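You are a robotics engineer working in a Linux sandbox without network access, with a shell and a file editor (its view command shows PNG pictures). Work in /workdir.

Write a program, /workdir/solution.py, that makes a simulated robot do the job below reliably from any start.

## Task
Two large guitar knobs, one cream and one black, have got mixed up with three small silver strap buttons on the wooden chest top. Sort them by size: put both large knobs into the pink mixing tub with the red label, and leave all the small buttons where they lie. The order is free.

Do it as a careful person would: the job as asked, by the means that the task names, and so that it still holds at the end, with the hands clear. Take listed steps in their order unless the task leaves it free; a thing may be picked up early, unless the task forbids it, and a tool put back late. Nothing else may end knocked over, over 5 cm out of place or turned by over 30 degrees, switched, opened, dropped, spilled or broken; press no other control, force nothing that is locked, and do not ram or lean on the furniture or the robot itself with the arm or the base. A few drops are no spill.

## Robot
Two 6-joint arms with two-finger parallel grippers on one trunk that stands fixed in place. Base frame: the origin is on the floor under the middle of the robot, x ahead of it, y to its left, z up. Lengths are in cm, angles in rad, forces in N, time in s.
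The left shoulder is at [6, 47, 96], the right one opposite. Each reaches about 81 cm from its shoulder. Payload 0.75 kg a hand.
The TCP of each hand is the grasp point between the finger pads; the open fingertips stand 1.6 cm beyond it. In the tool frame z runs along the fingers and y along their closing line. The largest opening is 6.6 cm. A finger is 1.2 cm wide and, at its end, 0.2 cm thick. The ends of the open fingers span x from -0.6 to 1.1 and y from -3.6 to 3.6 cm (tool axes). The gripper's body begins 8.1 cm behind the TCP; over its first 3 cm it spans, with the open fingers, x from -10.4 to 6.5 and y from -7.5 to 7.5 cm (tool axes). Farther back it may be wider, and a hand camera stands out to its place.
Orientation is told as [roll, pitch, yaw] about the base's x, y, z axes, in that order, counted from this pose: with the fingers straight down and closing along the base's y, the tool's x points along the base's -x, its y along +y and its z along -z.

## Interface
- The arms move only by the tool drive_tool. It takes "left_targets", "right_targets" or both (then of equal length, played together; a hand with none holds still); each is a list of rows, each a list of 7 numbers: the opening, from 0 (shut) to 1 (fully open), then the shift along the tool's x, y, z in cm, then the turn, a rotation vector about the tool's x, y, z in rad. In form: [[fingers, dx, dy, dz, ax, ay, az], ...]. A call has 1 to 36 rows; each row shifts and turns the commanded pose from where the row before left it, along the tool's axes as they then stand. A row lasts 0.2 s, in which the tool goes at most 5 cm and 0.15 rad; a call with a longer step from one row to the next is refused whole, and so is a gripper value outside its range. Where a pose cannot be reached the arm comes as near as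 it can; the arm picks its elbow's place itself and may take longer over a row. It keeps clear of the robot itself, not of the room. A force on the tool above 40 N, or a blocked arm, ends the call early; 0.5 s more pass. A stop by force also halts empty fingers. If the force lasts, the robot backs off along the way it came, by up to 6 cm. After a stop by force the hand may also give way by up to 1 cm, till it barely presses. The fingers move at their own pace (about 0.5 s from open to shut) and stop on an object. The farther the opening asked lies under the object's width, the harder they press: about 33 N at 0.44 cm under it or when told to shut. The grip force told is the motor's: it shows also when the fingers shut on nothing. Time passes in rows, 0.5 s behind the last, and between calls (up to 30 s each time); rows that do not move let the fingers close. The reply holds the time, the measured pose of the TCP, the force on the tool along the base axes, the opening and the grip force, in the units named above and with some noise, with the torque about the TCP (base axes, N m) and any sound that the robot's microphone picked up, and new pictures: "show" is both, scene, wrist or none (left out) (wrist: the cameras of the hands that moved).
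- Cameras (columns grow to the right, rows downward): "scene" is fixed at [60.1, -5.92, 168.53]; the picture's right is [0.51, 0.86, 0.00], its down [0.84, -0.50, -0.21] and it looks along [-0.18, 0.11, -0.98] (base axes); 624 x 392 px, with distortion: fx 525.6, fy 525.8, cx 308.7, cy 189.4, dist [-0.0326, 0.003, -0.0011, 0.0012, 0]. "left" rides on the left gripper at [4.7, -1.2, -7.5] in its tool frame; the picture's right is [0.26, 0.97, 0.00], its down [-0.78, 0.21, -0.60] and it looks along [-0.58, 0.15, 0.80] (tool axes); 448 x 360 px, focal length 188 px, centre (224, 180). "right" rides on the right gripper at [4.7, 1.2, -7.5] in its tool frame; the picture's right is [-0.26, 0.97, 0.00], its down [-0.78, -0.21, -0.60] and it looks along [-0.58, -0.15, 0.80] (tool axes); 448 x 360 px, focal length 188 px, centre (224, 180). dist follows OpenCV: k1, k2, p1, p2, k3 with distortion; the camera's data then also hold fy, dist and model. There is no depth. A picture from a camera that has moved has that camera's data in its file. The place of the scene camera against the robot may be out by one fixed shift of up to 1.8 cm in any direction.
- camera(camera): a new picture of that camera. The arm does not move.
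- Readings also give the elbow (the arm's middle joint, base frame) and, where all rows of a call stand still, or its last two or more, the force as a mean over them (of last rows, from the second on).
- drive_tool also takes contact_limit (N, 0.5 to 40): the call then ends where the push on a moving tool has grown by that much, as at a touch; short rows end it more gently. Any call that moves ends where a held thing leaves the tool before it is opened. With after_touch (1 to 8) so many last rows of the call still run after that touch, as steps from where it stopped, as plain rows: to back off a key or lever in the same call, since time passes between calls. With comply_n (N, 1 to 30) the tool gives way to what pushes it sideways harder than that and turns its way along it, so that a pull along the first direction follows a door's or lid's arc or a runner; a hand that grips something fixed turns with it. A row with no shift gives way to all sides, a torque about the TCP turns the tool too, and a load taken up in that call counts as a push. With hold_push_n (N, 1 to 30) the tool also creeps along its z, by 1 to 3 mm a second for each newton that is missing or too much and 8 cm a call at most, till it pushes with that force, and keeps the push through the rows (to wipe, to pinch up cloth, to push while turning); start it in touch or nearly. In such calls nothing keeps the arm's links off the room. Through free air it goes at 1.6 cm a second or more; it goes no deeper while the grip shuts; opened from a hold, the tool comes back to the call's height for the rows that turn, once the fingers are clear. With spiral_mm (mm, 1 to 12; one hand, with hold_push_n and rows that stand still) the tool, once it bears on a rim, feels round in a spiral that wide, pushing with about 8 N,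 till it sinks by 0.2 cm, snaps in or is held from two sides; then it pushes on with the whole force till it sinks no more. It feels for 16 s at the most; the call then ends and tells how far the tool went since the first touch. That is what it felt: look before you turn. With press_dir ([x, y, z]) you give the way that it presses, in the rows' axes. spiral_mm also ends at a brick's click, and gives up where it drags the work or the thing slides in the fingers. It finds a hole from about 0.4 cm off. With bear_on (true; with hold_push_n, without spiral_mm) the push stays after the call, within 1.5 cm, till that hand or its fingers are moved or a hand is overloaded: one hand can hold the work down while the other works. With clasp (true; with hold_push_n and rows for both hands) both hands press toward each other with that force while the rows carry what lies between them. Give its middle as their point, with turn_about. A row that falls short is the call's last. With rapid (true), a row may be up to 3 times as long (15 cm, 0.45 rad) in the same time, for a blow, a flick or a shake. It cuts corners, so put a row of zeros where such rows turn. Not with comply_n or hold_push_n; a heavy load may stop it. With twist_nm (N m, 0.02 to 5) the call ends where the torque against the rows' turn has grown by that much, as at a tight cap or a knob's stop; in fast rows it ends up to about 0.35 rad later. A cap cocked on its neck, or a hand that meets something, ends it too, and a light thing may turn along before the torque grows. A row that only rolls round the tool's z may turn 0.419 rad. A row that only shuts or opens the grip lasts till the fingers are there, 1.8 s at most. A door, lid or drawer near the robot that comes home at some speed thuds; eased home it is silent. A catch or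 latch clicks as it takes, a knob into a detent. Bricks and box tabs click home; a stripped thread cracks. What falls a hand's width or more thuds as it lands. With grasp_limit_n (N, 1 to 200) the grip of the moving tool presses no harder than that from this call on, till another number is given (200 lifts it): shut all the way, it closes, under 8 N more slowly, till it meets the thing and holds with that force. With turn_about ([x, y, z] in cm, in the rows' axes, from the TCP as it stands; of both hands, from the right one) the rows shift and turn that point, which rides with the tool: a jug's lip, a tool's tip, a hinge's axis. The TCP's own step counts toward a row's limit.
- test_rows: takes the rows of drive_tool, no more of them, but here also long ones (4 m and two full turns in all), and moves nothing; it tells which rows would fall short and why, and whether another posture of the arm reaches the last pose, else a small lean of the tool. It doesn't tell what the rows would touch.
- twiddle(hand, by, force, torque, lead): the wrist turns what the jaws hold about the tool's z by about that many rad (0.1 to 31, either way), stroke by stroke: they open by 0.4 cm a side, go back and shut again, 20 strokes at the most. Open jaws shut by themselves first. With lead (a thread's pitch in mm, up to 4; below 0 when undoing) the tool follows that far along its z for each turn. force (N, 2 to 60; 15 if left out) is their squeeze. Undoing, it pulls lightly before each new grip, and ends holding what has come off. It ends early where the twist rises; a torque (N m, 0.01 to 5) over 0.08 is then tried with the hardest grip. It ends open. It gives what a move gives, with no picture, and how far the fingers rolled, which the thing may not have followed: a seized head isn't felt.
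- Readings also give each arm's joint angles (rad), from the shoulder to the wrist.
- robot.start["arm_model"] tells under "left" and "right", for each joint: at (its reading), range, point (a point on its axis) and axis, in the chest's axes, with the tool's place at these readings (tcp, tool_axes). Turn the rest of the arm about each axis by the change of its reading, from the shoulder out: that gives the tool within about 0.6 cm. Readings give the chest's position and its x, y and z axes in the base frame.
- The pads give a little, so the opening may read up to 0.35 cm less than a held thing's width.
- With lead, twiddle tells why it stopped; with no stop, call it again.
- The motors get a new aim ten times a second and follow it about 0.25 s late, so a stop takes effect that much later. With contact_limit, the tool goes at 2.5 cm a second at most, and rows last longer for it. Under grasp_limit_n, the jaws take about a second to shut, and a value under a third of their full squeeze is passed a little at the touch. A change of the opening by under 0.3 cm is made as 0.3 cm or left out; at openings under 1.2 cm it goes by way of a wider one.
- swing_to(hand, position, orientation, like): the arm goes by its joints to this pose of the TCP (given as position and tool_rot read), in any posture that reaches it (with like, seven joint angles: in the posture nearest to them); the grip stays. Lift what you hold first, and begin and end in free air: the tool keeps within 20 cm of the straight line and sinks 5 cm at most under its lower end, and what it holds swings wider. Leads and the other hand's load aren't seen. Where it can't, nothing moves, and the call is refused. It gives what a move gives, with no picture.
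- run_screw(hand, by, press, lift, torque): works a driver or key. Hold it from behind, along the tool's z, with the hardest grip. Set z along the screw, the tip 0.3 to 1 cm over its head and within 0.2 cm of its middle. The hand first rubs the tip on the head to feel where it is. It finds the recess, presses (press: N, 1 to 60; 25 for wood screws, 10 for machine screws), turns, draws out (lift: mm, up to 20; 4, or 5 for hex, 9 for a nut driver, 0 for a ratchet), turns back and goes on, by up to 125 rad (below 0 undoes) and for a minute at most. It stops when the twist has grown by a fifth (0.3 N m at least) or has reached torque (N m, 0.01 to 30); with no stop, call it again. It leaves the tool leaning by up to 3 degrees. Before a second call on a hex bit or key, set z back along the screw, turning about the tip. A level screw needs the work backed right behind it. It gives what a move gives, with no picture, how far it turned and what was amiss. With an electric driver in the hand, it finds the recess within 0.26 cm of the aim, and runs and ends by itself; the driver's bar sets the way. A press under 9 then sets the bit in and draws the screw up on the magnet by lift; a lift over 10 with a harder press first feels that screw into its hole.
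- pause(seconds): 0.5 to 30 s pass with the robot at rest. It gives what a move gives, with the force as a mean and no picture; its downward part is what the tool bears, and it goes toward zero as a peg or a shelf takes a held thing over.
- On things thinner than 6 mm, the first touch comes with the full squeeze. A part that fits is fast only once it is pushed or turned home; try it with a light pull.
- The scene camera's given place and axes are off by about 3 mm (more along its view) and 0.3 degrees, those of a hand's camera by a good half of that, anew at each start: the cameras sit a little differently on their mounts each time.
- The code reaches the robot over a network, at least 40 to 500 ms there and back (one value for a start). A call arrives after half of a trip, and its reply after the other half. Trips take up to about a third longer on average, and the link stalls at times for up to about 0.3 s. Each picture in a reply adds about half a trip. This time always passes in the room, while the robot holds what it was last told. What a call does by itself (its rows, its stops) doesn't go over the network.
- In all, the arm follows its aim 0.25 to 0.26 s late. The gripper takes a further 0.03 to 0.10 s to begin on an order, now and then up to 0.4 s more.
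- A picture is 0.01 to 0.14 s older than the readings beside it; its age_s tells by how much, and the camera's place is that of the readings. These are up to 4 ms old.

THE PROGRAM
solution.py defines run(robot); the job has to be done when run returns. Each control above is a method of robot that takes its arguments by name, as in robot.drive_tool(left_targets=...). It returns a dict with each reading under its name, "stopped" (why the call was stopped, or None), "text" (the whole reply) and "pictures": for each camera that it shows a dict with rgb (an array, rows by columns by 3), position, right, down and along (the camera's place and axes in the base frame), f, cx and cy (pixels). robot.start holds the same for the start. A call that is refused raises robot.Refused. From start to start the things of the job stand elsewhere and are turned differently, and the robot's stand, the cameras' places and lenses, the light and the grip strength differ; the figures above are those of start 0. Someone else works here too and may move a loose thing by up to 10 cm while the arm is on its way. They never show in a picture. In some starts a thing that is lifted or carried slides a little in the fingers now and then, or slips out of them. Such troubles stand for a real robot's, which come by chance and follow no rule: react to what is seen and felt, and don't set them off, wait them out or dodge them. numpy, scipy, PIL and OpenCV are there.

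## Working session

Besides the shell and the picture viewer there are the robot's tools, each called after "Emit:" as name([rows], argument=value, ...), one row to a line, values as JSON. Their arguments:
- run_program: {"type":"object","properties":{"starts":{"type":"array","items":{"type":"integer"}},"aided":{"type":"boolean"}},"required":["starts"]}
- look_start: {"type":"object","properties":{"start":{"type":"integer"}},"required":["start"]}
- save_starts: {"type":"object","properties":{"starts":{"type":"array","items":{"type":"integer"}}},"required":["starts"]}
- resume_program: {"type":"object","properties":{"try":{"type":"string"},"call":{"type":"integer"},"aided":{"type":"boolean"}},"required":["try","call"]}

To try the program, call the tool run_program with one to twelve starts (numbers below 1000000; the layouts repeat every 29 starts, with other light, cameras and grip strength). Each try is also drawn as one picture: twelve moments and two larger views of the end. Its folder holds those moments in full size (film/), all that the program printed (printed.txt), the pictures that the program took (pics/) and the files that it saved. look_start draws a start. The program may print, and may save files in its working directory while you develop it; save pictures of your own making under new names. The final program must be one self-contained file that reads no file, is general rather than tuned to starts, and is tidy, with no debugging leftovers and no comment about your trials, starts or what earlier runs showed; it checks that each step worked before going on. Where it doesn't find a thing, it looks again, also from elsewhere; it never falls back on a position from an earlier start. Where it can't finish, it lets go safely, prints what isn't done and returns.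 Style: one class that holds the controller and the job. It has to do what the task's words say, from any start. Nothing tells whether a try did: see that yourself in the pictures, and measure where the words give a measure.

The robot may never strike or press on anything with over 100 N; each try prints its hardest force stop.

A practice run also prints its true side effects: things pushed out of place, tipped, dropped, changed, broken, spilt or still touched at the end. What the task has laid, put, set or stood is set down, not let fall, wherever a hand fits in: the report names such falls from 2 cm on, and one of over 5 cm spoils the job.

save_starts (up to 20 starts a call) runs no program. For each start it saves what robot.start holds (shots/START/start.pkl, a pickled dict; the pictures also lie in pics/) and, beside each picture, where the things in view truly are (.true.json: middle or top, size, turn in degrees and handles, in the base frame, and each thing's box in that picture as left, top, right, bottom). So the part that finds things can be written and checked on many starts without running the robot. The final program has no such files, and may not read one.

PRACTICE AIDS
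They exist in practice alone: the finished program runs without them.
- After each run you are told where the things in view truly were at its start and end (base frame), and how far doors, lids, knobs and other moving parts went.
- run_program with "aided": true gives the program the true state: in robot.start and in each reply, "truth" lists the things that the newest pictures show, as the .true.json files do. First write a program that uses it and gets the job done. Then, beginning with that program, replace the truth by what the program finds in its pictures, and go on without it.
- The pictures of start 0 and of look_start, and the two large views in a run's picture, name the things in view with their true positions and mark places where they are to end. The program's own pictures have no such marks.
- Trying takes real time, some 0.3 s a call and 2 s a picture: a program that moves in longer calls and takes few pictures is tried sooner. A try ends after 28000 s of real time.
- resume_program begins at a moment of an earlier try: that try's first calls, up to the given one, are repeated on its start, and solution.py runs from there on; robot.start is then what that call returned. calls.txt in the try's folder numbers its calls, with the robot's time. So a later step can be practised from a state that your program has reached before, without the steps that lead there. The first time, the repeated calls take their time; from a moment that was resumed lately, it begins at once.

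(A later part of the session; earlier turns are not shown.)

View /workdir/dev/ml.png

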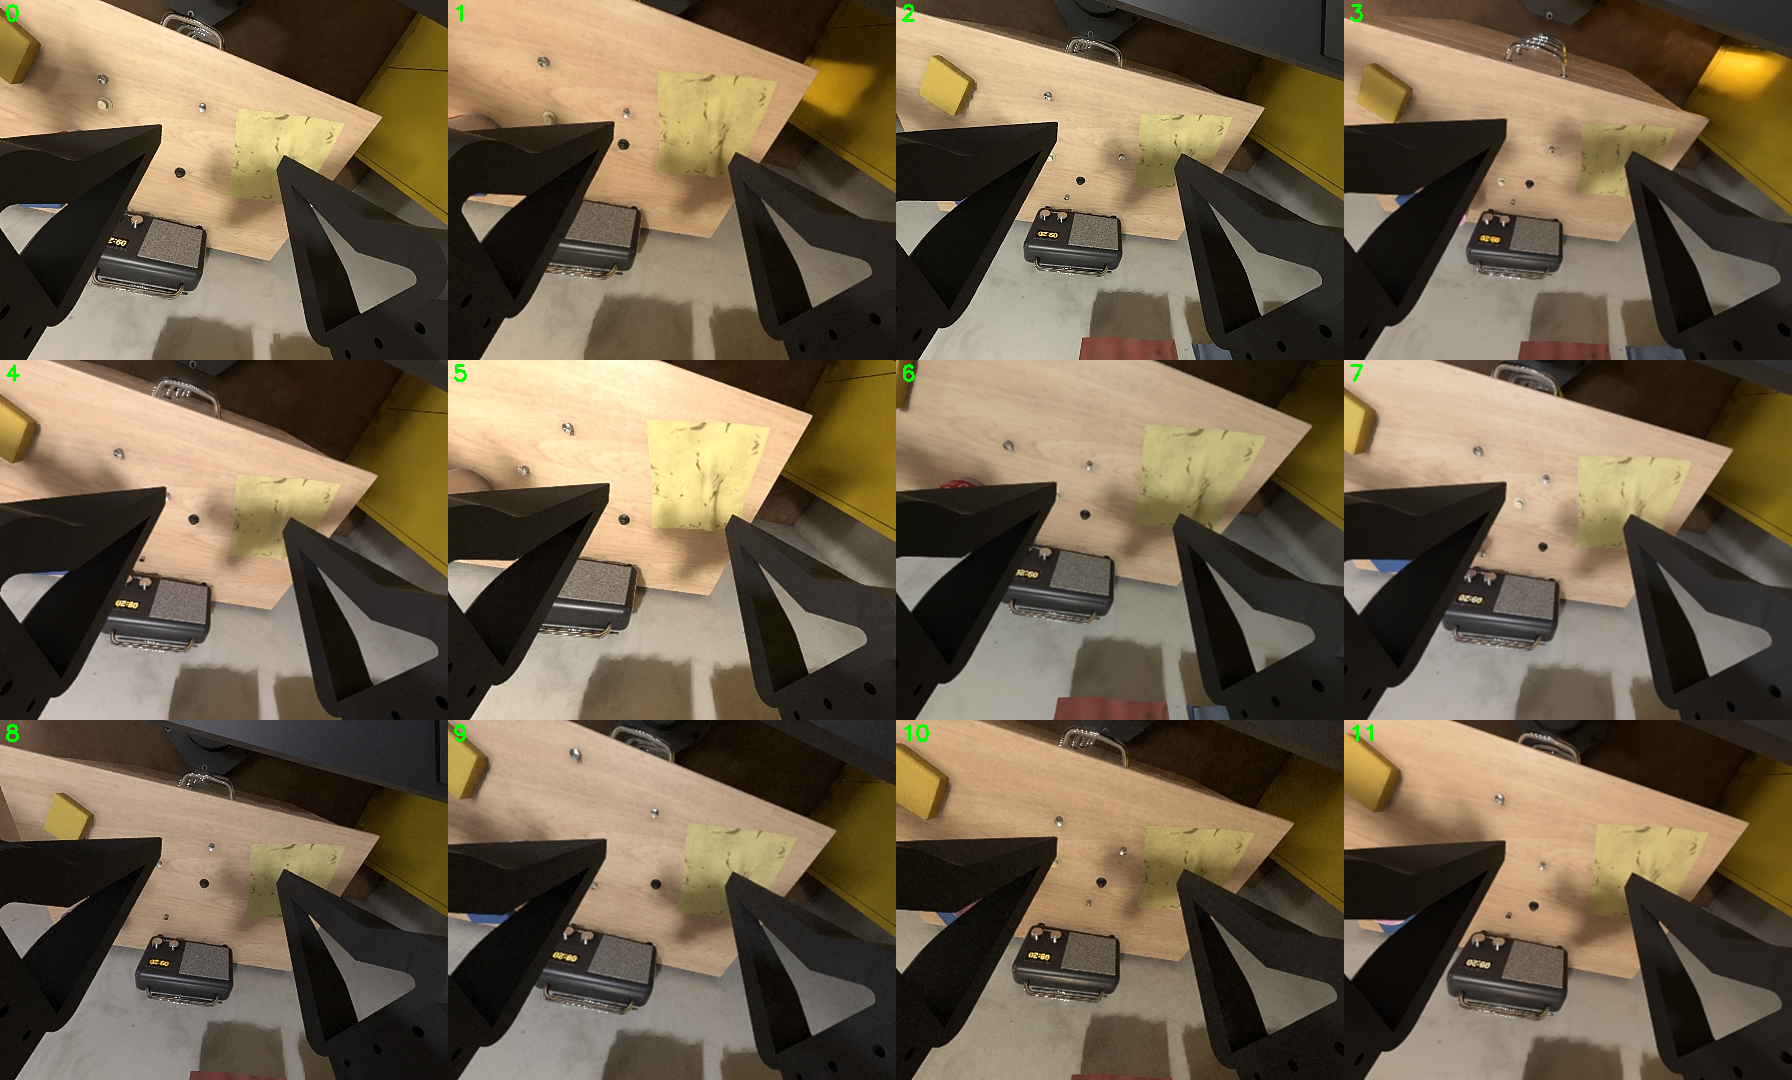

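View /workdir/dev/mr.png

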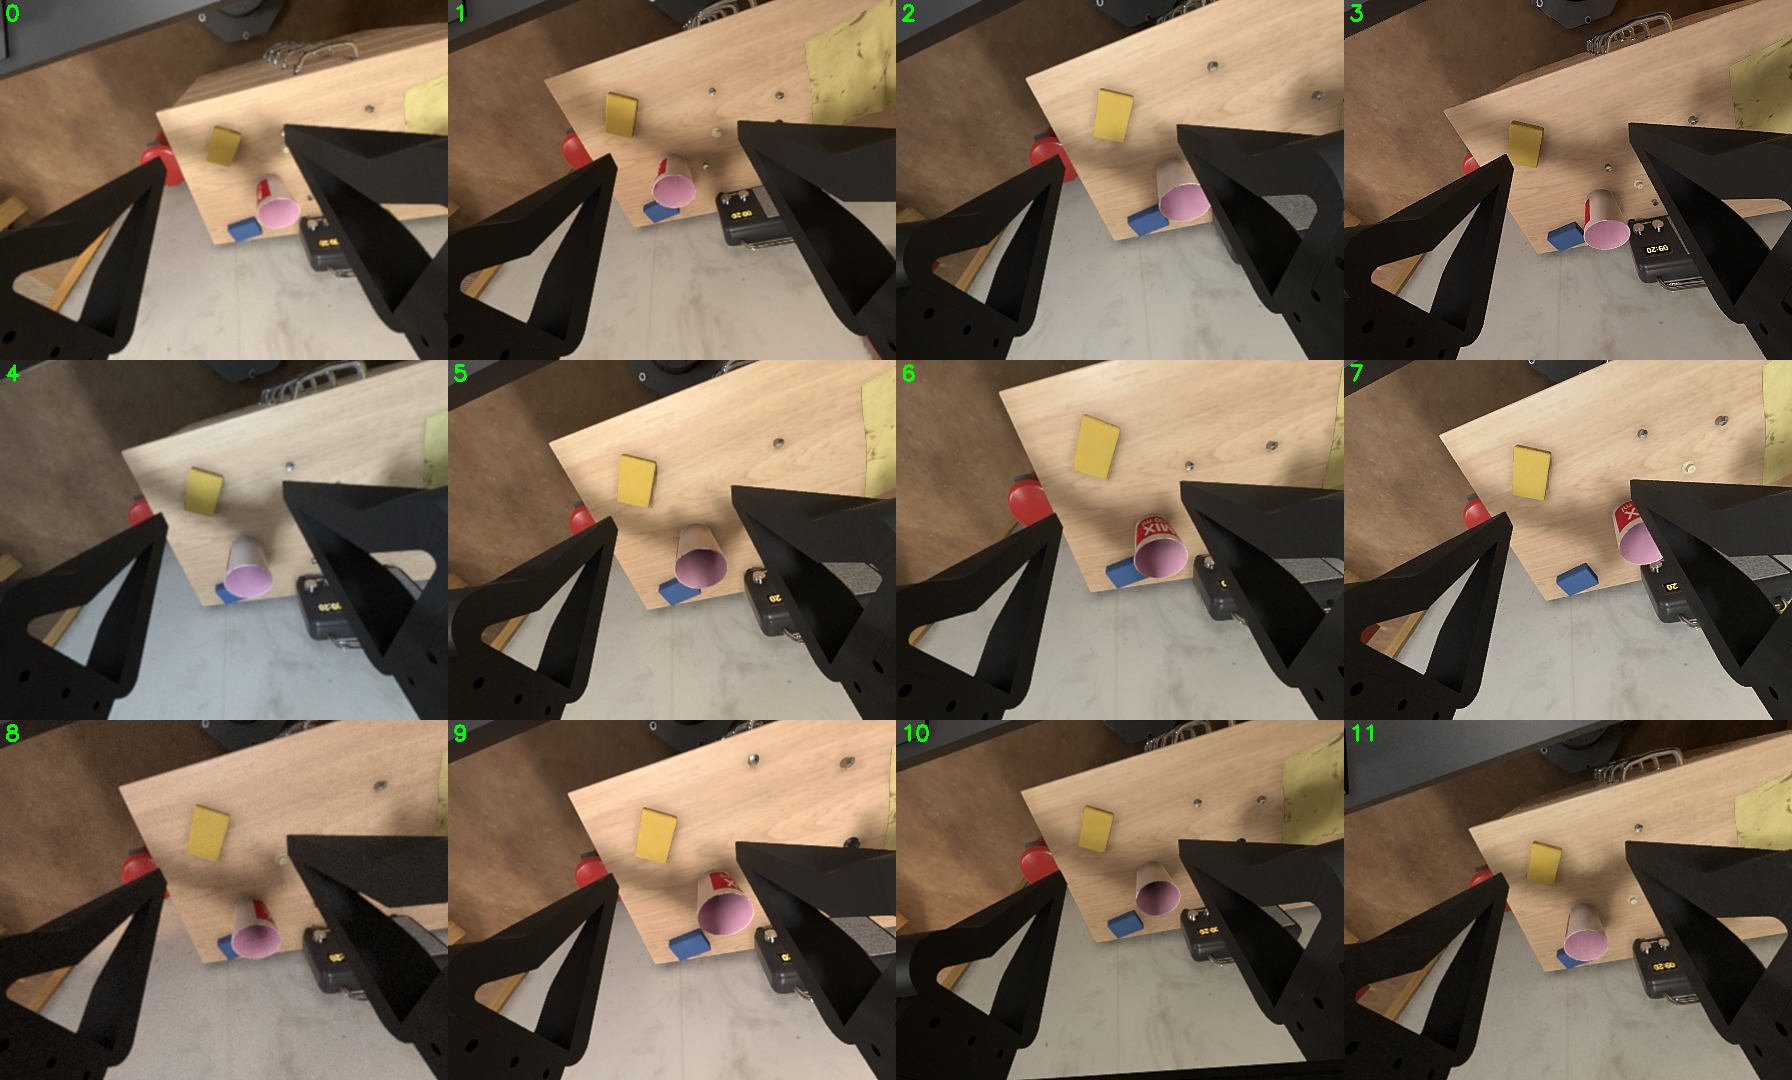

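```bash
cd /workdir; cat > dev/tab2.py <<'E'
import pickle,json,numpy as np
for i in range(29):
    T={};btn=[]
    for c in ['scene','left','right']:
        for t in json.load(open(f'shots/{i}/pics/000_{c}.true.json'))['things']:
            if 'strap' in t['name']:
                if t['centre'][:2] not in btn: btn.append(t['centre'][:2])
            else: T[t['name']]=t
    s=''
    for n in ['stained mixing tub','cream volume knob','black volume knob']:
        p=np.array(T[n]['centre'][:2]); s+=' %s L%.0f R%.0f'%(n[:5],np.hypot(*(p-[6,47])),np.hypot(*(p-[6,-47])))
    d=pickle.load(open(f'shots/{i}/start.pkl','rb'))
    print(i,s,btn,d['arm_model']['right']['point'][1], T.get('top template chest drawer',{}).get('centre'))
E
python3 dev/tab2.py
cat > dev/base.py <<'E'
import numpy as np, pickle, cv2
from scipy.spatial.transform import Rotation as Rot
DOWN=np.diag([-1.,1.,-1.])
def rot_of(rpy): return Rot.from_euler('xyz',rpy).as_matrix()@DOWN
def rpy_of(R): return Rot.from_matrix(R@DOWN.T).as_euler('xyz')
SH={'left':np.array([6,47.,96]),'right':np.array([6,-47.,96])}
def lean_rot(hand,p,lean,roll=0.):
    h=np.arctan2(p[1]-SH[hand][1],p[0]-SH[hand][0])
    return Rot.from_euler('z',h).as_matrix()@Rot.from_euler('y',-lean).as_matrix()@Rot.from_euler('z',roll).as_matrix()@DOWN
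class X:
    def __init__(s,robot):
        s.r=robot; s.last=robot.start; s.log=[]
        s.cmd={h:s.pose(h) for h in SH}; s.grip={h:1. for h in SH}
        s.keep('start',robot.start)
    def keep(s,tag,r):
        s.last=r; s.log.append((tag,dict(r),{h:(c[0].copy(),c[1].copy()) for h,c in s.cmd.items()}))
    def save(s): pickle.dump(s.log,open('log.pkl','wb'))
    def pose(s,h): return np.array(s.last[h+'_position']),rot_of(s.last[h+'_tool_rot'])
    def go(s,h,p=None,R=None,grip=None,step=3.,turn=.12,hold=0,tag='',**k):
        p0,R0=s.cmd[h]; p=p0 if p is None else np.array(p,float); R=R0 if R is None else R
        if grip is not None: s.grip[h]=grip
        rv=Rot.from_matrix(R0.T@R).as_rotvec()
        n=max(1,int(np.ceil(max(np.linalg.norm(p-p0)/step,np.linalg.norm(rv)/turn))))
        rows=[];Rc=R0
        for i in range(n):
            rows.append([s.grip[h],*(Rc.T@(p-p0)/n),*(rv/n)]); Rc=Rc@Rot.from_rotvec(rv/n).as_matrix()
        rows+=[[s.grip[h],0,0,0,0,0,0]]*hold
        rows=[[float(v) for v in r] for r in rows]
        s.cmd[h]=(p,R)
        for i in range(0,len(rows),36):
            r=s.r.drive_tool(**{h+'_targets':rows[i:i+36]},**k)
            s.keep(tag,r)
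        pm,Rm=s.pose(h)
        print(tag,h,'t',r['t'],'cmd',p.round(2),'err',(pm-p).round(2),'rerr',np.degrees(Rot.from_matrix(Rm@R.T).as_rotvec()).round(1),'F',r[h+'_wrist_force'],'w',r[h+'_gripper_width'],r[h+'_gripper_force'],'q',r[h+'_joint angles'],r['stopped'])
        return r
    def cam(s,c,tag=''):
        r=s.r.camera(camera=c); s.log.append((tag,dict(r),dict(s.cmd))); return r
E
cat dev/base.py - > solution.py <<'E'
def run(robot):
    x=X(robot)
    r=x.go('right',hold=2,tag='still'); print(r['text']); print(r.keys())
    x.go('right',hold=2,tag='still')
    x.go('left',[30,35,110],tag='park')
    # side views under the scene camera
    p=np.array([52,-12,118.])
    for roll in [0,np.pi/2]:
        R=lean_rot('right',p,np.pi/2,roll)
        x.go('right',p,R,tag='side',hold=2,show='scene',grip=1)
        x.go('right',tag='side',hold=3,show='both',grip=.3)
    r=x.cam('left'); print(r['text'], r.keys())
    x.go('right',[35,-15,105],lean_rot('right',[35,-15,105],0),grip=1)
    for g in [1,.7,.4,.1]:
        x.go('right',grip=g,hold=3,tag='grip',show='wrist')
    x.go('right',grip=1,hold=2)
    for lean in [0.2,0.4]:
        p=np.array([46.2,-0.1,92]); x.go('right',p,lean_rot('right',p,lean),tag='over',show='both',hold=2)
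    p=np.array([46.2,-0.1,82]); x.go('right',p,lean_rot('right',p,.3),tag='over',show='both',hold=2)
    p=np.array([46.2,-0.1,79.5]); x.go('right',p,lean_rot('right',p,.3),tag='over',show='both',hold=2)
    print(x.last['truth'])
    x.go('right',[40,-7,95])
    x.save()
E
```

```text
0  stain L73 R66 cream L62 R62 black L59 R81 [[40.7, 17.7], [64.0, 5.9], [41.8, -0.3]] [6.0, -47.0, 0.0] [49.4, 12.0, 64.7]
1  stain L84 R54 cream L70 R56 black L60 R68 [[42.2, 5.0], [56.0, -13.6], [37.5, -9.1]] [6.0, -47.0, 0.0] [44.4, -3.0, 64.7]
2  stain L75 R60 cream L64 R64 black L63 R74 [[45.2, 17.7], [61.9, 5.0], [34.3, -0.9]] [6.0, -47.0, 0.0] None
3  stain L82 R66 cream L73 R70 black L68 R74 [[46.6, 8.8], [66.9, 1.0], [52.8, -9.1]] [6.0, -47.0, 0.0] None
4  stain L81 R62 cream L65 R69 black L56 R75 [[46.9, 6.6], [66.6, 2.4], [40.9, -2.5]] [6.0, -47.0, 0.0] [49.4, 7.0, 64.7]
5  stain L76 R59 cream L62 R67 black L56 R80 [[38.1, 6.7], [61.7, 2.7], [47.2, -1.5]] [6.0, -47.0, 0.0] [44.4, 7.0, 64.7]
6  stain L81 R59 cream L65 R66 black L63 R73 [[43.0, 6.2], [59.2, -5.2], [43.5, -8.4]] [6.0, -47.0, 0.0] [44.4, 2.0, 64.7]
7  stain L68 R64 cream L55 R69 black L59 R81 [[39.2, 14.0], [61.9, 1.4], [37.0, 1.1]] [6.0, -47.0, 0.0] [44.4, 7.0, 64.7]
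8  stain L80 R60 cream L67 R57 black L54 R70 [[36.1, 10.5], [59.3, 1.1], [42.9, -1.4]] [6.0, -47.0, 0.0] None
9  stain L73 R58 cream L62 R62 black L52 R77 [[34.0, 12.8], [53.3, 3.6], [29.8, -1.4]] [6.0, -47.0, 0.0] [44.4, 7.0, 64.7]
10  stain L77 R57 cream L64 R60 black L58 R70 [[39.7, 11.3], [55.9, 6.5], [37.0, -2.1]] [6.0, -47.0, 0.0] [44.4, 2.0, 64.7]
11  stain L78 R58 cream L67 R65 black L62 R76 [[44.7, 10.9], [60.0, 5.4], [34.5, 1.2]] [6.0, -47.0, 0.0] [44.4, 7.0, 64.7]
12  stain L77 R63 cream L66 R66 black L58 R80 [[47.1, 9.9], [68.5, 1.2], [41.4, 2.2]] [6.0, -47.0, 0.0] None
13  stain L79 R59 cream L64 R62 black L62 R83 [[43.5, 13.4], [63.4, 1.0], [44.4, -5.7]] [6.0, -47.0, 0.0] None
14  stain L74 R60 cream L57 R66 black L51 R76 [[43.1, 18.4], [58.0, 10.6], [34.0, 0.9]] [6.0, -47.0, 0.0] None
15  stain L73 R58 cream L63 R63 black L52 R75 [[37.6, 13.4], [60.5, 4.7], [38.4, -0.5]] [6.0, -47.0, 0.0] [44.4, 7.0, 64.7]
16  stain L73 R64 cream L63 R69 black L47 R79 [[41.1, 11.4], [60.5, 9.7], [33.7, 7.3]] [6.0, -47.0, 0.0] None
17  stain L78 R59 cream L63 R69 black L56 R75 [[39.2, 14.0], [57.6, -0.9], [43.8, 0.0]] [6.0, -47.0, 0.0] [44.4, 7.0, 64.7]
18  stain L73 R69 cream L59 R69 black L64 R87 [[47.2, 14.0], [67.8, 1.5], [46.7, 0.6]] [6.0, -47.0, 0.0] None
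19  stain L71 R67 cream L59 R73 black L61 R78 [[49.4, 16.4], [60.8, 5.8], [36.1, 4.4]] [6.0, -47.0, 0.0] [44.4, 12.0, 64.7]
20  stain L80 R56 cream L60 R66 black L52 R71 [[39.5, 10.4], [56.4, 2.7], [40.9, -8.3]] [6.0, -47.0, 0.0] [44.4, 2.0, 64.7]
21  stain L69 R64 cream L58 R71 black L50 R81 [[44.6, 16.6], [58.4, 9.1], [31.8, 6.8]] [6.0, -47.0, 0.0] [44.4, 12.0, 64.7]
22  stain L79 R53 cream L68 R55 black L54 R69 [[37.2, 6.4], [58.1, 2.2], [32.9, 2.0]] [6.0, -47.0, 0.0] [44.4, 7.0, 64.7]
23  stain L76 R56 cream L64 R64 black L57 R72 [[45.8, 12.3], [58.5, 0.9], [31.9, 2.7]] [6.0, -47.0, 0.0] [44.4, 7.0, 64.7]
24  stain L69 R62 cream L58 R70 black L51 R73 [[36.7, 22.8], [56.3, 12.9], [42.4, 4.0]] [6.0, -47.0, 0.0] [44.4, 12.0, 64.7]
25  stain L74 R64 cream L65 R67 black L58 R70 [[46.2, 12.2], [62.8, 3.0], [45.8, 2.5]] [6.0, -47.0, 0.0] [44.4, 7.0, 64.7]
26  stain L69 R66 cream L56 R73 black L55 R83 [[45.0, 19.9], [62.4, 12.0], [43.2, 2.3]] [6.0, -47.0, 0.0] None
27  stain L80 R67 cream L67 R73 black L59 R86 [[48.7, 11.6], [64.1, 10.0], [48.7, -0.6]] [6.0, -47.0, 0.0] [49.4, 12.0, 64.7]
28  stain L71 R61 cream L60 R67 black L59 R74 [[44.5, 14.6], [62.9, 3.6], [35.7, 1.6]] [6.0, -47.0, 0.0] [44.4, 7.0, 64.7]
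```

Emit:
run_program(starts=[0], aided=true)

```text
start 0: the program ran to its end; ended at 41 s after 19 calls; force stops 0; side effects: none; picture: runs/003_start0/film.png
truly, at the start (base frame, cm): cream volume knob middle [46.2, -0.1, 75.7], turned 93.0 degrees; stained mixing tub middle [57.0, -5.0, 80.8], turned -10.0 degrees; black volume knob middle [56.6, 16.5, 75.7], turned -70.0 degrees; chrome strap button middle [40.7, 17.7, 75.6], turned -30.0 degrees; chrome strap button middle [64.0, 5.9, 75.6], turned 164.0 degrees; chrome strap button middle [41.8, -0.3, 75.6], turned 158.0 degrees; tack cloth middle [47.0, 37.1, 75.2], its own corners [[34.5, 45.4, 75.1], [38.8, 24.2, 75.1], [59.7, 29.1, 75.3], [55.3, 49.6, 75.1]], 95% lying open; yellow sanding sponge middle [42.0, -15.0, 76.3]; red wiping rag middle [75.0, 28.5, 116.3], its own corners [[73.6, 38.5, 106.4], [74.0, 19.3, 106.6], [75.9, 19.4, 106.8], [75.5, 38.2, 107.1]], 8% lying open; shop radio volume knob middle [70.1, 9.8, 80.6], turned to 0.0 degrees (shut 0.0, open 270.0); top template chest drawer middle [49.4, 12.0, 64.7], slid to 0.0 (shut 0.0, open 39.3); shop radio tuning knob middle [70.1, 5.1, 80.6], turned to 0.0 degrees (shut 0.0, open 270.0)
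truly, at the end (base frame, cm): cream volume knob middle [46.2, -0.1, 75.7], turned 93.0 degrees; stained mixing tub middle [57.0, -5.0, 80.8], turned -10.0 degrees; black volume knob middle [56.6, 16.5, 75.7], turned -70.0 degrees; chrome strap button middle [40.7, 17.7, 75.6], turned -30.0 degrees; chrome strap button middle [64.0, 5.9, 75.6], turned 164.0 degrees; chrome strap button middle [41.8, -0.3, 75.6], turned 158.0 degrees; yellow sanding sponge middle [42.0, -15.0, 76.3]; top template chest drawer middle [49.4, 12.0, 64.7], slid to 0.0 (shut 0.0, open 39.3); tack cloth middle [47.0, 37.1, 75.2], its own corners [[34.5, 45.4, 75.1], [38.8, 24.2, 75.1], [59.7, 29.1, 75.3], [55.3, 49.6, 75.1]], 95% lying open; shop radio tuning knob middle [70.1, 5.1, 80.6], turned to 0.0 degrees (shut 0.0, open 270.0); shop radio volume knob middle [70.1, 9.8, 80.6], turned to 0.0 degrees (shut 0.0, open 270.0); blue foam pad middle [73.0, -15.0, 76.5]
truly, parts that move: shop radio volume knob turns from 0 (shut) to 270 (open) degrees: 0 at the start, 0 to 0 on the way, 0 at the end; top template chest drawer slides from 0 (shut) to 393 (open) mm: 0 at the start, 0 to 0 on the way, 0 at the end; shop radio tuning knob turns from 0 (shut) to 270 (open) degrees: 0 at the start, 0 to 0 on the way, 0 at the end; second template chest drawer slides from 0 (shut) to 393 (open) mm: 0 at the start, 0 to 0 on the way, 0 at the end; third template chest drawer slides from 0 (shut) to 393 (open) mm: 0 at the start, 0 to 0 on the way, 0 at the end
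, 86.5]}, {'name': 'black volume knob', 'centre': [56.6, 16.5, 75.7], 'size': [2.6, 2.6, 1.5], 'yaw': -70.0, 'tilt': 0, 'foot_top_z': [75.0, 76.5]}, {'name': 'chrome strap button', 'centre': [40.7, 17.7, 75.6], 'size': [1.4, 1.4, 1.3], 'yaw': -30.0, 'tilt': 0, 'foot_top_z': [75.0, 76.3]}, {'name': 'chrome strap button', 'centre': [64.0, 5.9, 75.6], 'size': [1.4, 1.4, 1.3], 'yaw': 164.0, 'tilt': 0, 'foot_top_z': [75.0, 76.3]}, {'name': 'chrome strap button', 'centre': [41.8, -0.3, 75.6], 'size': [1.4, 1.4, 1.3], 'yaw': 158.0, 'tilt': 0, 'foot_top_z': [75.0, 76.3]}, {'name': 'yellow sanding sponge', 'centre': [42.0, -15.0, 76.3], 'corners': [[47.3, -14.5, 76.4], [39.8, -10.1, 76.4], [36.7, -15.5, 76.1], [44.2, -19.9, 76.1]], 'top_z': 77.5}, {'name': 'top template chest drawer', 'centre': [49.4, 12.0, 64.7], 'handles': [[28.2, 12.0, 66.2]], 'moves': 'slides', 'axis': [-1.0, 0.0, 0.0], 'now': 0.0, 'shut_open': [0.0, 39.3]}, {'name': 'shop radio tuning knob', 'centre': [70.1, 5.1, 80.6], 'handles': [[69.9, 5.1, 80.6]], 'moves': 'turns', 'axis': [1.0, 0.0, 0.0], 'pivot': [70.9, 5.1, 80.6], 'now': 0.0, 'shut_open': [0.0, 270.0]}, {'name': 'shop radio volume knob', 'centre': [70.1, 9.8, 80.6], 'handles': [[69.9, 9.8, 80.6]], 'moves': 'turns', 'axis': [1.0, 0.0, 0.0], 'pivot': [70.9, 9.8, 80.6], 'now': 0.0, 'shut_open': [0.0, 270.0]}, {'name': 'second template chest drawer', 'centre': [49.4, 12.0, 51.9], 'handles': [[28.2, 12.0, 53.5]], 'moves': 'slides', 'axis': [-1.0, 0.0, 0.0], 'now': 0.0, 'shut_open': [0.0, 39.3]}, {'name': 'blue foam pad', 'centre': [73.0, -15.0, 76.5], 'corners': [[77.5, -18.8, 76.6], [75.0, -9.4, 76.6], [68.5, -11.2, 76.6], [71.0, -20.6, 76.6]], 'top_z': 78.0}, {'name': 'tack cloth', 'centre': [47.0, 37.1, 75.2], 'corners': [[59.7, 29.1, 75.3], [55.3, 49.6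, 75.1], [34.5, 45.4, 75.1], [38.8, 24.2, 75.1]], 'top_z': 76.7, 'own_corners': [[34.5, 45.4, 75.1], [38.8, 24.2, 75.1], [59.7, 29.1, 75.3], [55.3, 49.6, 75.1]], 'lies_open': 0.95}, {'name': 'shop radio', 'centre': [75.2, 15.0, 84.6], 'size': [26.0, 8.6, 19.2], 'yaw': -90.0, 'tilt': 0, 'foot_top_z': [75.0, 94.2], 'handles': [[75.2, 15.0, 93.4]]}, {'name': 'third template chest drawer', 'centre': [49.4, 12.0, 39.2], 'handles': [[28.2, 12.0, 40.8]], 'moves': 'slides', 'axis': [-1.0, 0.0, 0.0], 'now': 0.0, 'shut_open': [0.0, 39.3]}]
 right t 41.1 cmd [40. -7. 95.] err [-4.85  0.   -0.27] rerr [-3.4  8.4 -2.5] F [11.6, 15.6, -0.7] w 6.59 0.0 q [0.92, 0.396, 0.0, 1.41, 0.056, 1.175, 0.093] None
```

```bash
cd /workdir; ls runs/003_start0 runs/003_start0/*/ | head -60; cut -c1-330 runs/003_start0/printed.txt; cat runs/003_start0/calls.txt | cut -c1-150
```

```text
runs/003_start0:
calls.txt
film
film.png
log.pkl
pics
printed.txt
solution.py

runs/003_start0/film/:
00_0s.png
01_8s.png
02_10s.png
03_14s.png
04_16s.png
05_21s.png
06_27s.png
07_33s.png
08_35s.png
09_37s.png
10_39s.png
11_41s.png

runs/003_start0/pics/:
000_left.json
000_left.png
000_right.json
000_right.png
000_scene.json
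000_scene.png
004_scene.json
004_scene.png
005_right.json
005_right.png
005_scene.json
005_scene.png
006_scene.json
006_scene.png
007_right.json
007_right.png
007_scene.json
007_scene.png
008_left.json
008_left.png
011_right.json
011_right.png
012_right.json
012_right.png
013_right.json
013_right.png
015_right.json
015_right.png
017_right.json
017_right.png
017_scene.json
017_scene.png
018_right.json
018_right.png
018_scene.json
018_scene.png
still right t 1.3 cmd [ 27.09 -10.35 110.4 ] err [0.   0.   0.01] rerr [0. 0. 0.] F [-5.3, -8.9, -7.4] w 6.59 0.0 q [1.049, 0.255, 0.0, 1.086, 0.0, 1.813, 1.047] None
t: 1.3
left_position: [36.47, 20.5, 105.14]
left_tool_rot: [0.01, 0.009, 0.0]
left_wrist_force: [-5.6, 4.0, -4.5]
left_mean force: [-4.8, 4.92, -5.21]
left_wrist_torque: [-0.34, -0.22, -0.06]
left_gripper_width: 6.59
left_gripper_force: 0.0
left_joint angles: [0.716, 0.161, 0.0, 1.396, -0.002, 1.6, 0.716]
left_elbow: [13.98, 40.0, 124.7]
right_position: [27.09, -10.35, 110.41]
right_tool_rot: [-0.01, 0.006, 0.002]
right_wrist_force: [-5.3, -8.9, -7.4]
right_mean force: [-4.59, -8.32, -7.35]
right_wrist_torque: [0.36, -0.18, 0.0]
right_gripper_width: 6.59
right_gripper_force: 0.0
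right_joint angles: [1.049, 0.255, 0.0, 1.086, 0.0, 1.813, 1.047]
right_elbow: [12.59, -35.51, 123.49]
right joints allow a turn about the tool's z of: [1.92, -4.014]
chest position: [-0.0, 0.01, 96.0]
chest axes: [[1.0, 0.0, 0.0], [0.0, 1.0, 0.0], [0.0, 0.0, 1.0]]
dict_keys(['stopped', 'text', 't', 'left_position', 'left_tool_rot', 'left_wrist_force', 'left_mean force', 'left_wrist_torque', 'left_gripper_width', 'left_gripper_force', 'left_joint angles', 'left_elbow', 'right_position', 'right_tool_rot', 'right_wrist_force', 'right_mean force', 'right_wrist_torque', 'right_gripper_width', 
still right t 2.6 cmd [ 27.09 -10.35 110.4 ] err [0.   0.   0.03] rerr [0. 0. 0.] F [-5.4, -7.7, -6.5] w 6.59 0.1 q [1.049, 0.255, 0.0, 1.086, 0.0, 1.813, 1.047] None
park left t 4.6 cmd [ 30.  35. 110.] err [ 0.38 -0.24 -0.18] rerr [-0.3  0.1  0. ] F [11.1, -6.6, 6.7] w 6.59 0.0 q [0.464, -0.272, 0.0, 1.733, 0.002, 1.691, 0.463] None
side right t 8.4 cmd [ 52. -12. 118.] err [-2.4  -0.08  0.31] rerr [-1.4  7.2 -2.9] F [-0.3, -0.4, 2.3] w 6.59 0.0 q [0.716, 0.021, 0.0, 1.726, -2.046, 0.126, 2.115] None
side right t 10.3 cmd [ 52. -12. 118.] err [-2.39 -0.03  0.14] rerr [-1.8  7.2 -2.4] F [0.3, 0.1, 2.9] w 1.98 0.0 q [0.712, 0.023, 0.0, 1.728, -2.091, 0.113, 2.154] None
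side right t 14.4 cmd [ 52. -12. 118.] err [-2.33 -0.11 -0.11] rerr [-2.1  7.5 -2.5] F [-4.7, -3.0, 1.0] w 6.59 0.1 q [0.709, 0.023, 0.0, 1.73, -2.059, 0.113, 0.552] None
side right t 16.3 cmd [ 52. -12. 118.] err [-2.31 -0.12 -0.16] rerr [-2.1  7.6 -2.6] F [-5.9, -3.2, 0.1] w 1.98 0.0 q [0.709, 0.024, 0.0, 1.73, -2.042, 0.113, 0.536] None
taken dict_keys(['stopped', 'text', 'taken', 'truth', 'pictures'])
 right t 21.3 cmd [ 35. -15. 105.] err [-3.86  0.47  2.7 ] rerr [-1.7  6.4 -2.2] F [-0.5, 1.4, 4.0] w 6.57 0.2 q [0.878, 0.248, 0.0, 1.192, 0.07, 1.794, 0.094] None
grip right t 22.9 cmd [ 35. -15. 105.] err [-3.92  0.46  2.56] rerr [-1.8  6.8 -2.4] F [-1.9, -0.5, 3.5] w 6.57 0.1 q [0.878, 0.251, 0.0, 1.192, 0.075, 1.798, 0.098] None
grip right t 24.7 cmd [ 35. -15. 105.] err [-3.94  0.43  2.52] rerr [-2.   7.  -2.4] F [-2.8, -3.9, 0.4] w 4.58 0.0 q [0.878, 0.251, 0.0, 1.194, 0.075, 1.799, 0.098] None
grip right t 26.5 cmd [ 35. -15. 105.] err [-3.96  0.37  2.37] rerr [-2.1  7.1 -2.5] F [-2.7, -3.5, 0.7] w 2.68 0.0 q [0.876, 0.251, 0.0, 1.199, 0.075, 1.798, 0.098] None
grip right t 28.4 cmd [ 35. -15. 105.] err [-3.95  0.37  2.36] rerr [-2.2  7.1 -2.5] F [-5.1, -6.0, -2.2] w 0.76 0.0 q [0.876, 0.253, 0.0, 1.197, 0.075, 1.798, 0.098] None
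 right t 30.6 cmd [ 35. -15. 105.] err [-3.96  0.37  2.37] rerr [-2.2  7.1 -2.5] F [-3.3, -3.0, -3.5] w 6.59 0.1 q [0.876, 0.253, 0.0, 1.197, 0.077, 1.799, 0.098] None
over right t 33.3 cmd [46.2 -0.1 92. ] err [-5.04 -0.97  0.07] rerr [-2.7  7.8 -2.7] F [-19.4, -24.7, -3.9] w 6.59 0.1 q [0.895, 0.838, 0.0, 0.724, 0.065, 1.501, 0.084] None
over right t 35.1 cmd [46.2 -0.1 92. ] err [-5.06 -0.79 -2.04] rerr [-4.1  8.8 -2.8] F [18.9, 22.7, 0.0] w 6.59 0.0 q [0.906, 0.688, 0.0, 1.087, 0.045, 1.117, 0.091] None
over right t 37.2 cmd [46.2 -0.1 82. ] err [-6.16 -0.96  0.59] rerr [-2.3  7.4 -2.7] F [1.2, 0.1, 5.3] w 6.59 0.1 q [0.916, 0.785, 0.0, 1.154, 0.058, 1.014, 0.086] None
over right t 38.8 cmd [46.2 -0.1 79.5] err [-6.52 -0.99  0.66] rerr [-2.2  7.3 -2.7] F [2.4, 3.5, 5.7] w 6.59 0.0 q [0.922, 0.813, 0.0, 1.189, 0.058, 0.949, 0.086] None
[{'name': 'cream volume knob', 'centre': [46.2, -0.1, 75.7], 'size': [2.6, 2.6, 1.5], 'yaw': 93.0, 'tilt': 0, 'foot_top_z': [75.0, 76.5]}, {'name': 'stained mixing tub', 'centre': [57.0, -5.0, 80.8], 'size': [10.0, 9.8, 11.5], 'yaw': -10.0, 'tilt': 0, 'foot_top_z': [75.0, 86.5]}, {'name': 'black volume knob', 'centre': [56.6, 16
 right t 41.1 cmd [40. -7. 95.] err [-4.85  0.   -0.27] rerr [-3.4  8.4 -2.5] F [11.6, 15.6, -0.7] w 6.59 0.0 q [0.92, 0.396, 0.0, 1.41, 0.056, 1.175, 0.093] None
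1 1.3 s drive_tool
2 2.6 s drive_tool
3 4.6 s drive_tool
4 8.4 s drive_tool
5 10.3 s drive_tool
6 14.4 s drive_tool
7 16.3 s drive_tool
8 16.8 s camera
9 21.3 s drive_tool
10 22.9 s drive_tool
11 24.7 s drive_tool
12 26.5 s drive_tool
13 28.4 s drive_tool
14 30.6 s drive_tool
15 33.3 s drive_tool
16 35.1 s drive_tool
17 37.2 s drive_tool
18 38.8 s drive_tool
19 41.1 s drive_tool
```

View /workdir/runs/003_start0/film.png

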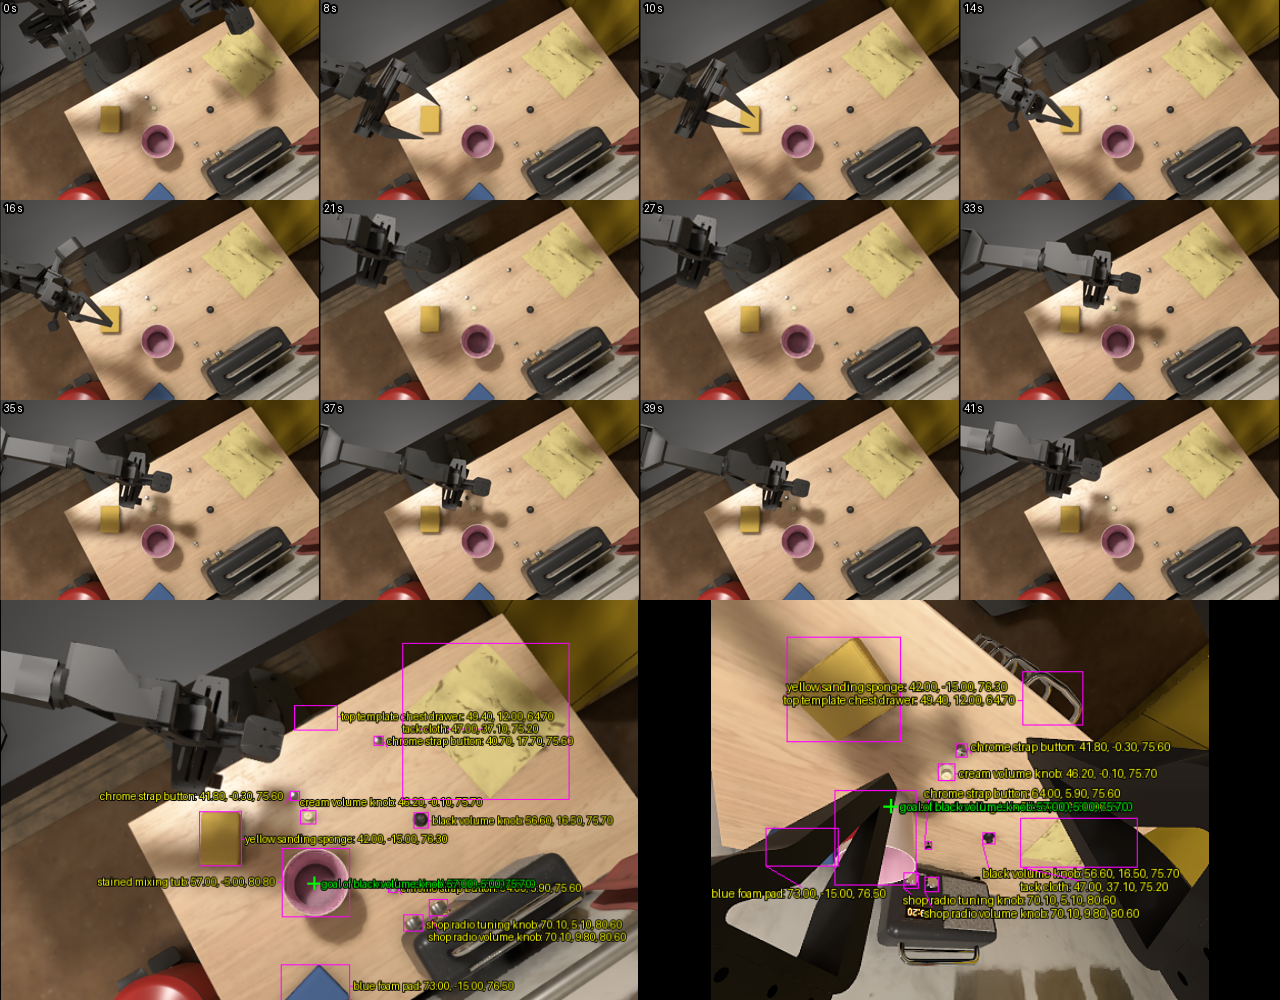

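```bash
cd /workdir; python3 -c "
import pickle
L=pickle.load(open('runs/003_start0/log.pkl','rb'))
for i,(tag,r,c) in enumerate(L):
    ex=[l for l in r['text'].split('\n') if not l.startswith(('left_','right_','chest','t:'))]
    print(i,tag,ex, r.get('right_position'), list(r.get('pictures',{})))
import cv2,numpy as np
ims=[L[i][1]['pictures']['scene']['rgb'][0:300,0:300,::-1] for i in (4,5,6,7)]
ims=[cv2.resize(np.clip((i/255.)**0.6*255,0,255).astype('uint8'),None,fx=2.5,fy=2.5,interpolation=cv2.INTER_CUBIC) for i in ims]
cv2.imwrite('dev/a.png',np.vstack([np.hstack(ims[:2]),np.hstack(ims[2:])]))
"
```

```text
0 start [] [27.09, -10.35, 110.4] ['scene', 'right', 'left']
1 still ["right joints allow a turn about the tool's z of: [1.92, -4.014]"] [27.09, -10.35, 110.41] []
2 still ["right joints allow a turn about the tool's z of: [1.92, -4.014]"] [27.09, -10.35, 110.43] []
3 park ["left joints allow a turn about the tool's z of: [3.491, -2.443]"] [27.09, -10.35, 110.45] []
4 side ["right hand out of reach, approached as far as the arm can: row 14 (row 14: the arm can't take that pose from this posture; short by 0.5 cm and 0.035 rad)", "right joints allow a turn about the tool's z of: [1.047, -5.236]"] [49.6, -12.08, 118.31] ['scene']
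5 side ["right joints allow a turn about the tool's z of: [1.047, -5.236]"] [49.61, -12.03, 118.14] ['scene', 'right']
6 side ["right joints allow a turn about the tool's z of: [2.618, -3.665]"] [49.67, -12.11, 117.89] ['scene']
7 side ["right joints allow a turn about the tool's z of: [2.618, -3.665]"] [49.69, -12.12, 117.84] ['scene', 'right']
8  ['taken'] None ['left']
9  ["right joints allow a turn about the tool's z of: [2.967, -3.142]"] [31.14, -14.53, 107.7] []
10 grip ["right joints allow a turn about the tool's z of: [2.967, -3.142]"] [31.08, -14.54, 107.56] ['right']
11 grip ["right joints allow a turn about the tool's z of: [2.967, -3.142]"] [31.06, -14.57, 107.52] ['right']
12 grip ["right joints allow a turn about the tool's z of: [2.967, -3.142]"] [31.04, -14.63, 107.37] ['right']
13 grip ["right joints allow a turn about the tool's z of: [2.967, -3.142]"] [31.05, -14.63, 107.36] ['right']
14  ["right joints allow a turn about the tool's z of: [2.967, -3.142]"] [31.04, -14.63, 107.37] []
15 over ["right joints allow a turn about the tool's z of: [2.967, -3.142]"] [41.16, -1.07, 92.07] ['scene', 'right']
16 over ["right joints allow a turn about the tool's z of: [2.967, -3.142]"] [41.14, -0.89, 89.96] ['scene', 'right']
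17 over ["right joints allow a turn about the tool's z of: [2.967, -3.142]"] [40.04, -1.06, 82.59] ['scene', 'right']
18 over ["right joints allow a turn about the tool's z of: [2.967, -3.142]"] [39.68, -1.09, 80.16] ['scene', 'right']
19  ["right joints allow a turn about the tool's z of: [2.967, -3.142]"] [35.15, -7.0, 94.73] []
```

View /workdir/dev/a.png

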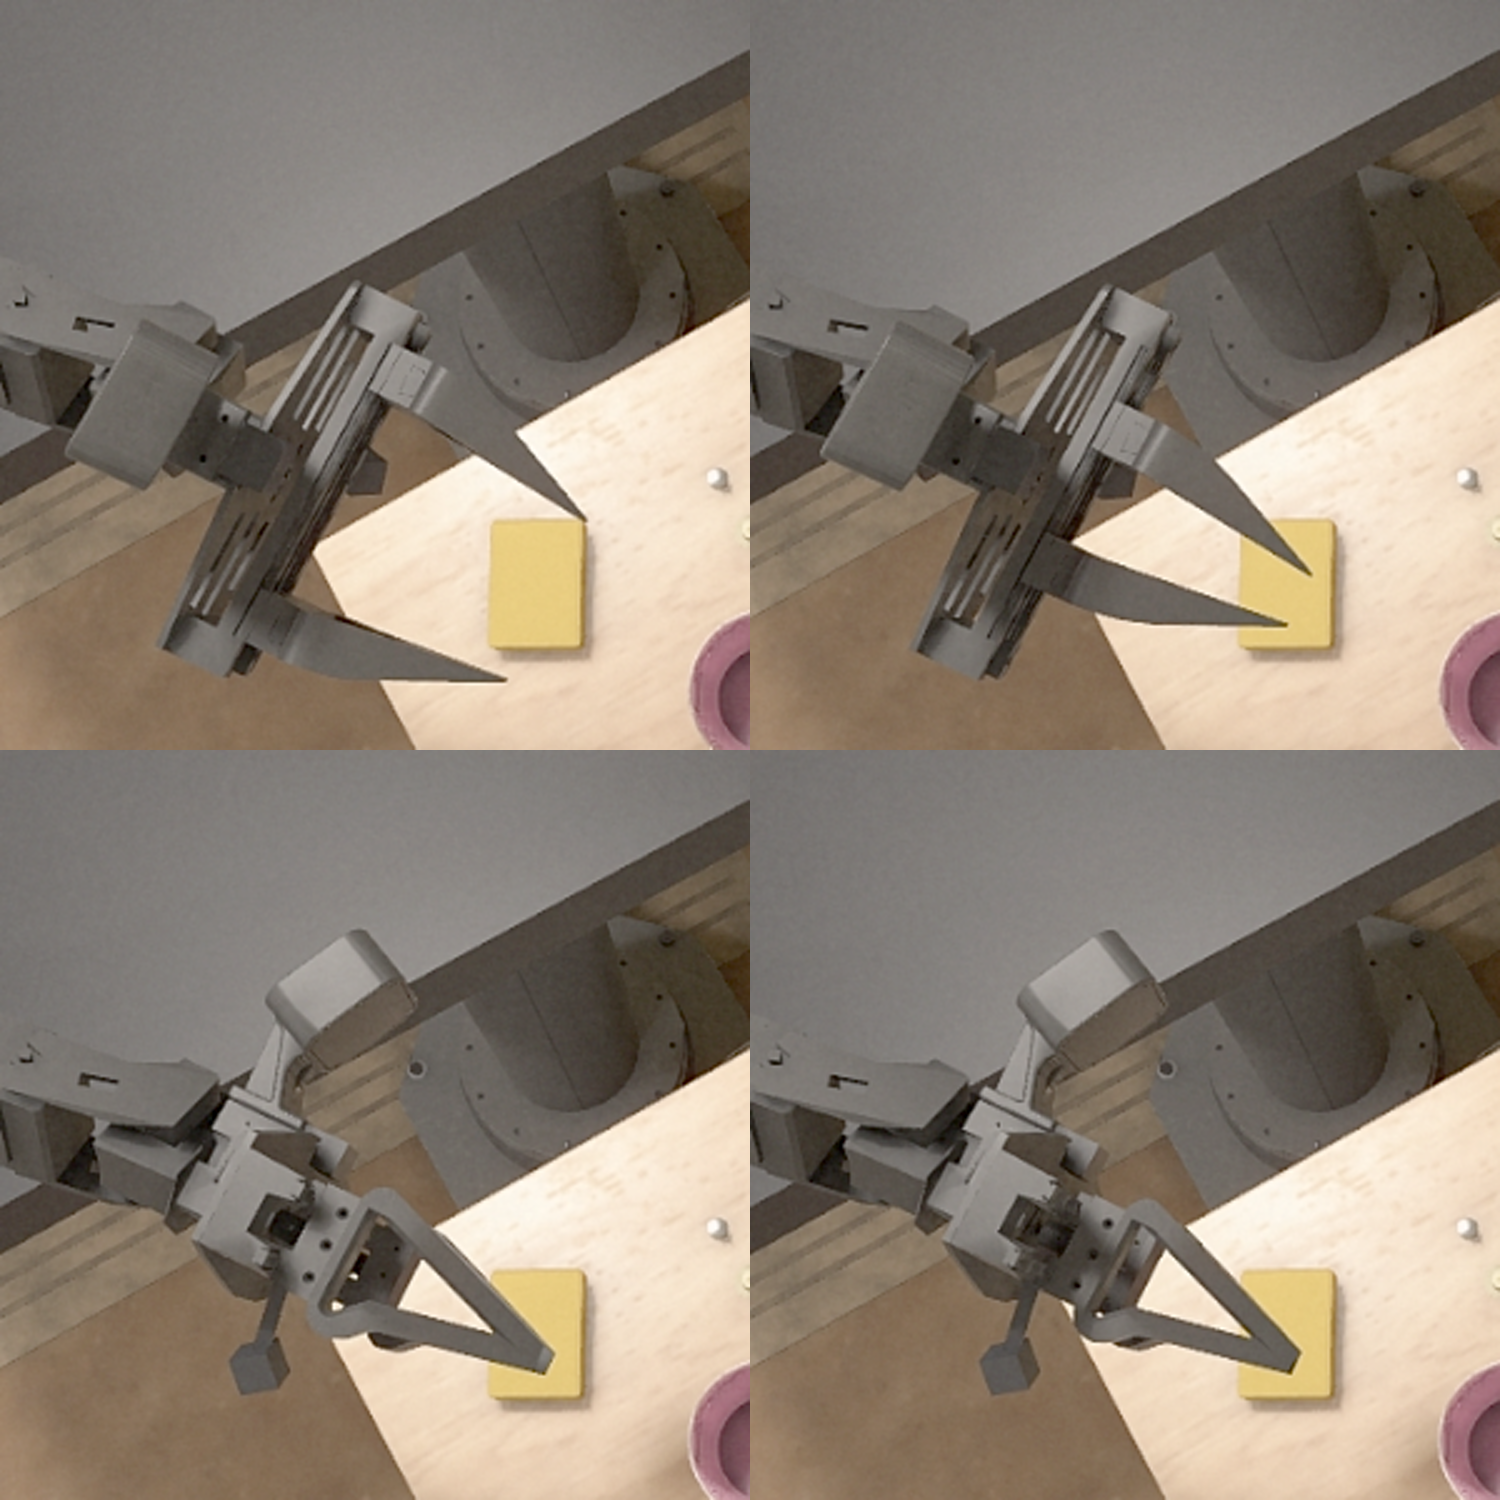

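```bash
cd /workdir; cat > dev/geo.py <<'E'
import numpy as np,cv2
def project(pic,P):
    P=np.asarray(P,float); d=P-pic['position']
    z=d@pic['along']; x=d@pic['right']/z; y=d@pic['down']/z
    if 'dist' in pic:
        k1,k2,p1,p2,k3=pic['dist']; r2=x*x+y*y; g=1+k1*r2+k2*r2**2+k3*r2**3
        x,y=x*g+2*p1*x*y+p2*(r2+2*x*x), y*g+p1*(r2+2*y*y)+2*p2*x*y
    return np.stack([pic['cx']+pic['f']*x,pic['cy']+pic.get('fy',pic['f'])*y],-1)
E
python3 -c "
import sys;sys.path.insert(0,'dev')
from base import *; from geo import *
L=pickle.load(open('runs/003_start0/log.pkl','rb'))
out=[]
for i,ax in [(4,1),(5,1),(7,0)]:
    r=L[i][1]; p=np.array(r['right_position']); R=rot_of(r['right_tool_rot']); pic=r['pictures']['scene']
    S=30
    a,z=np.meshgrid(np.arange(-12,10,1/S),np.arange(-18,4,1/S))
    P=p+a[...,None]*R[:,ax]+z[...,None]*R[:,2]
    uv=project(pic,P).astype('float32')
    im=cv2.remap(pic['rgb'][:,:,::-1],uv[...,0],uv[...,1],cv2.INTER_CUBIC); im=((im/255.)**.6*255).astype('uint8')
    for k in range(22):
        c=(0,0,255) if k==12 else (0,200,0); im[:,k*S]=(im[:,k*S]*.6+np.array(c)*.4); cv2.putText(im,str(k-12),(k*S,12),0,.35,(255,0,0))
        c=(0,0,255) if k==18 else (0,200,0); im[k*S]=(im[k*S]*.6+np.array(c)*.4); cv2.putText(im,str(k-18),(0,k*S),0,.35,(255,0,0))
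    out.append(im); print(R.T@(pic['position']-p))
cv2.imwrite('dev/a.png',np.hstack(out))
"
```

```text
[-51.26000638   1.8919964    6.25108752]
[-51.46702602   1.47841473   5.95682991]
[ -1.69626793 -51.80101202   5.48288507]
```

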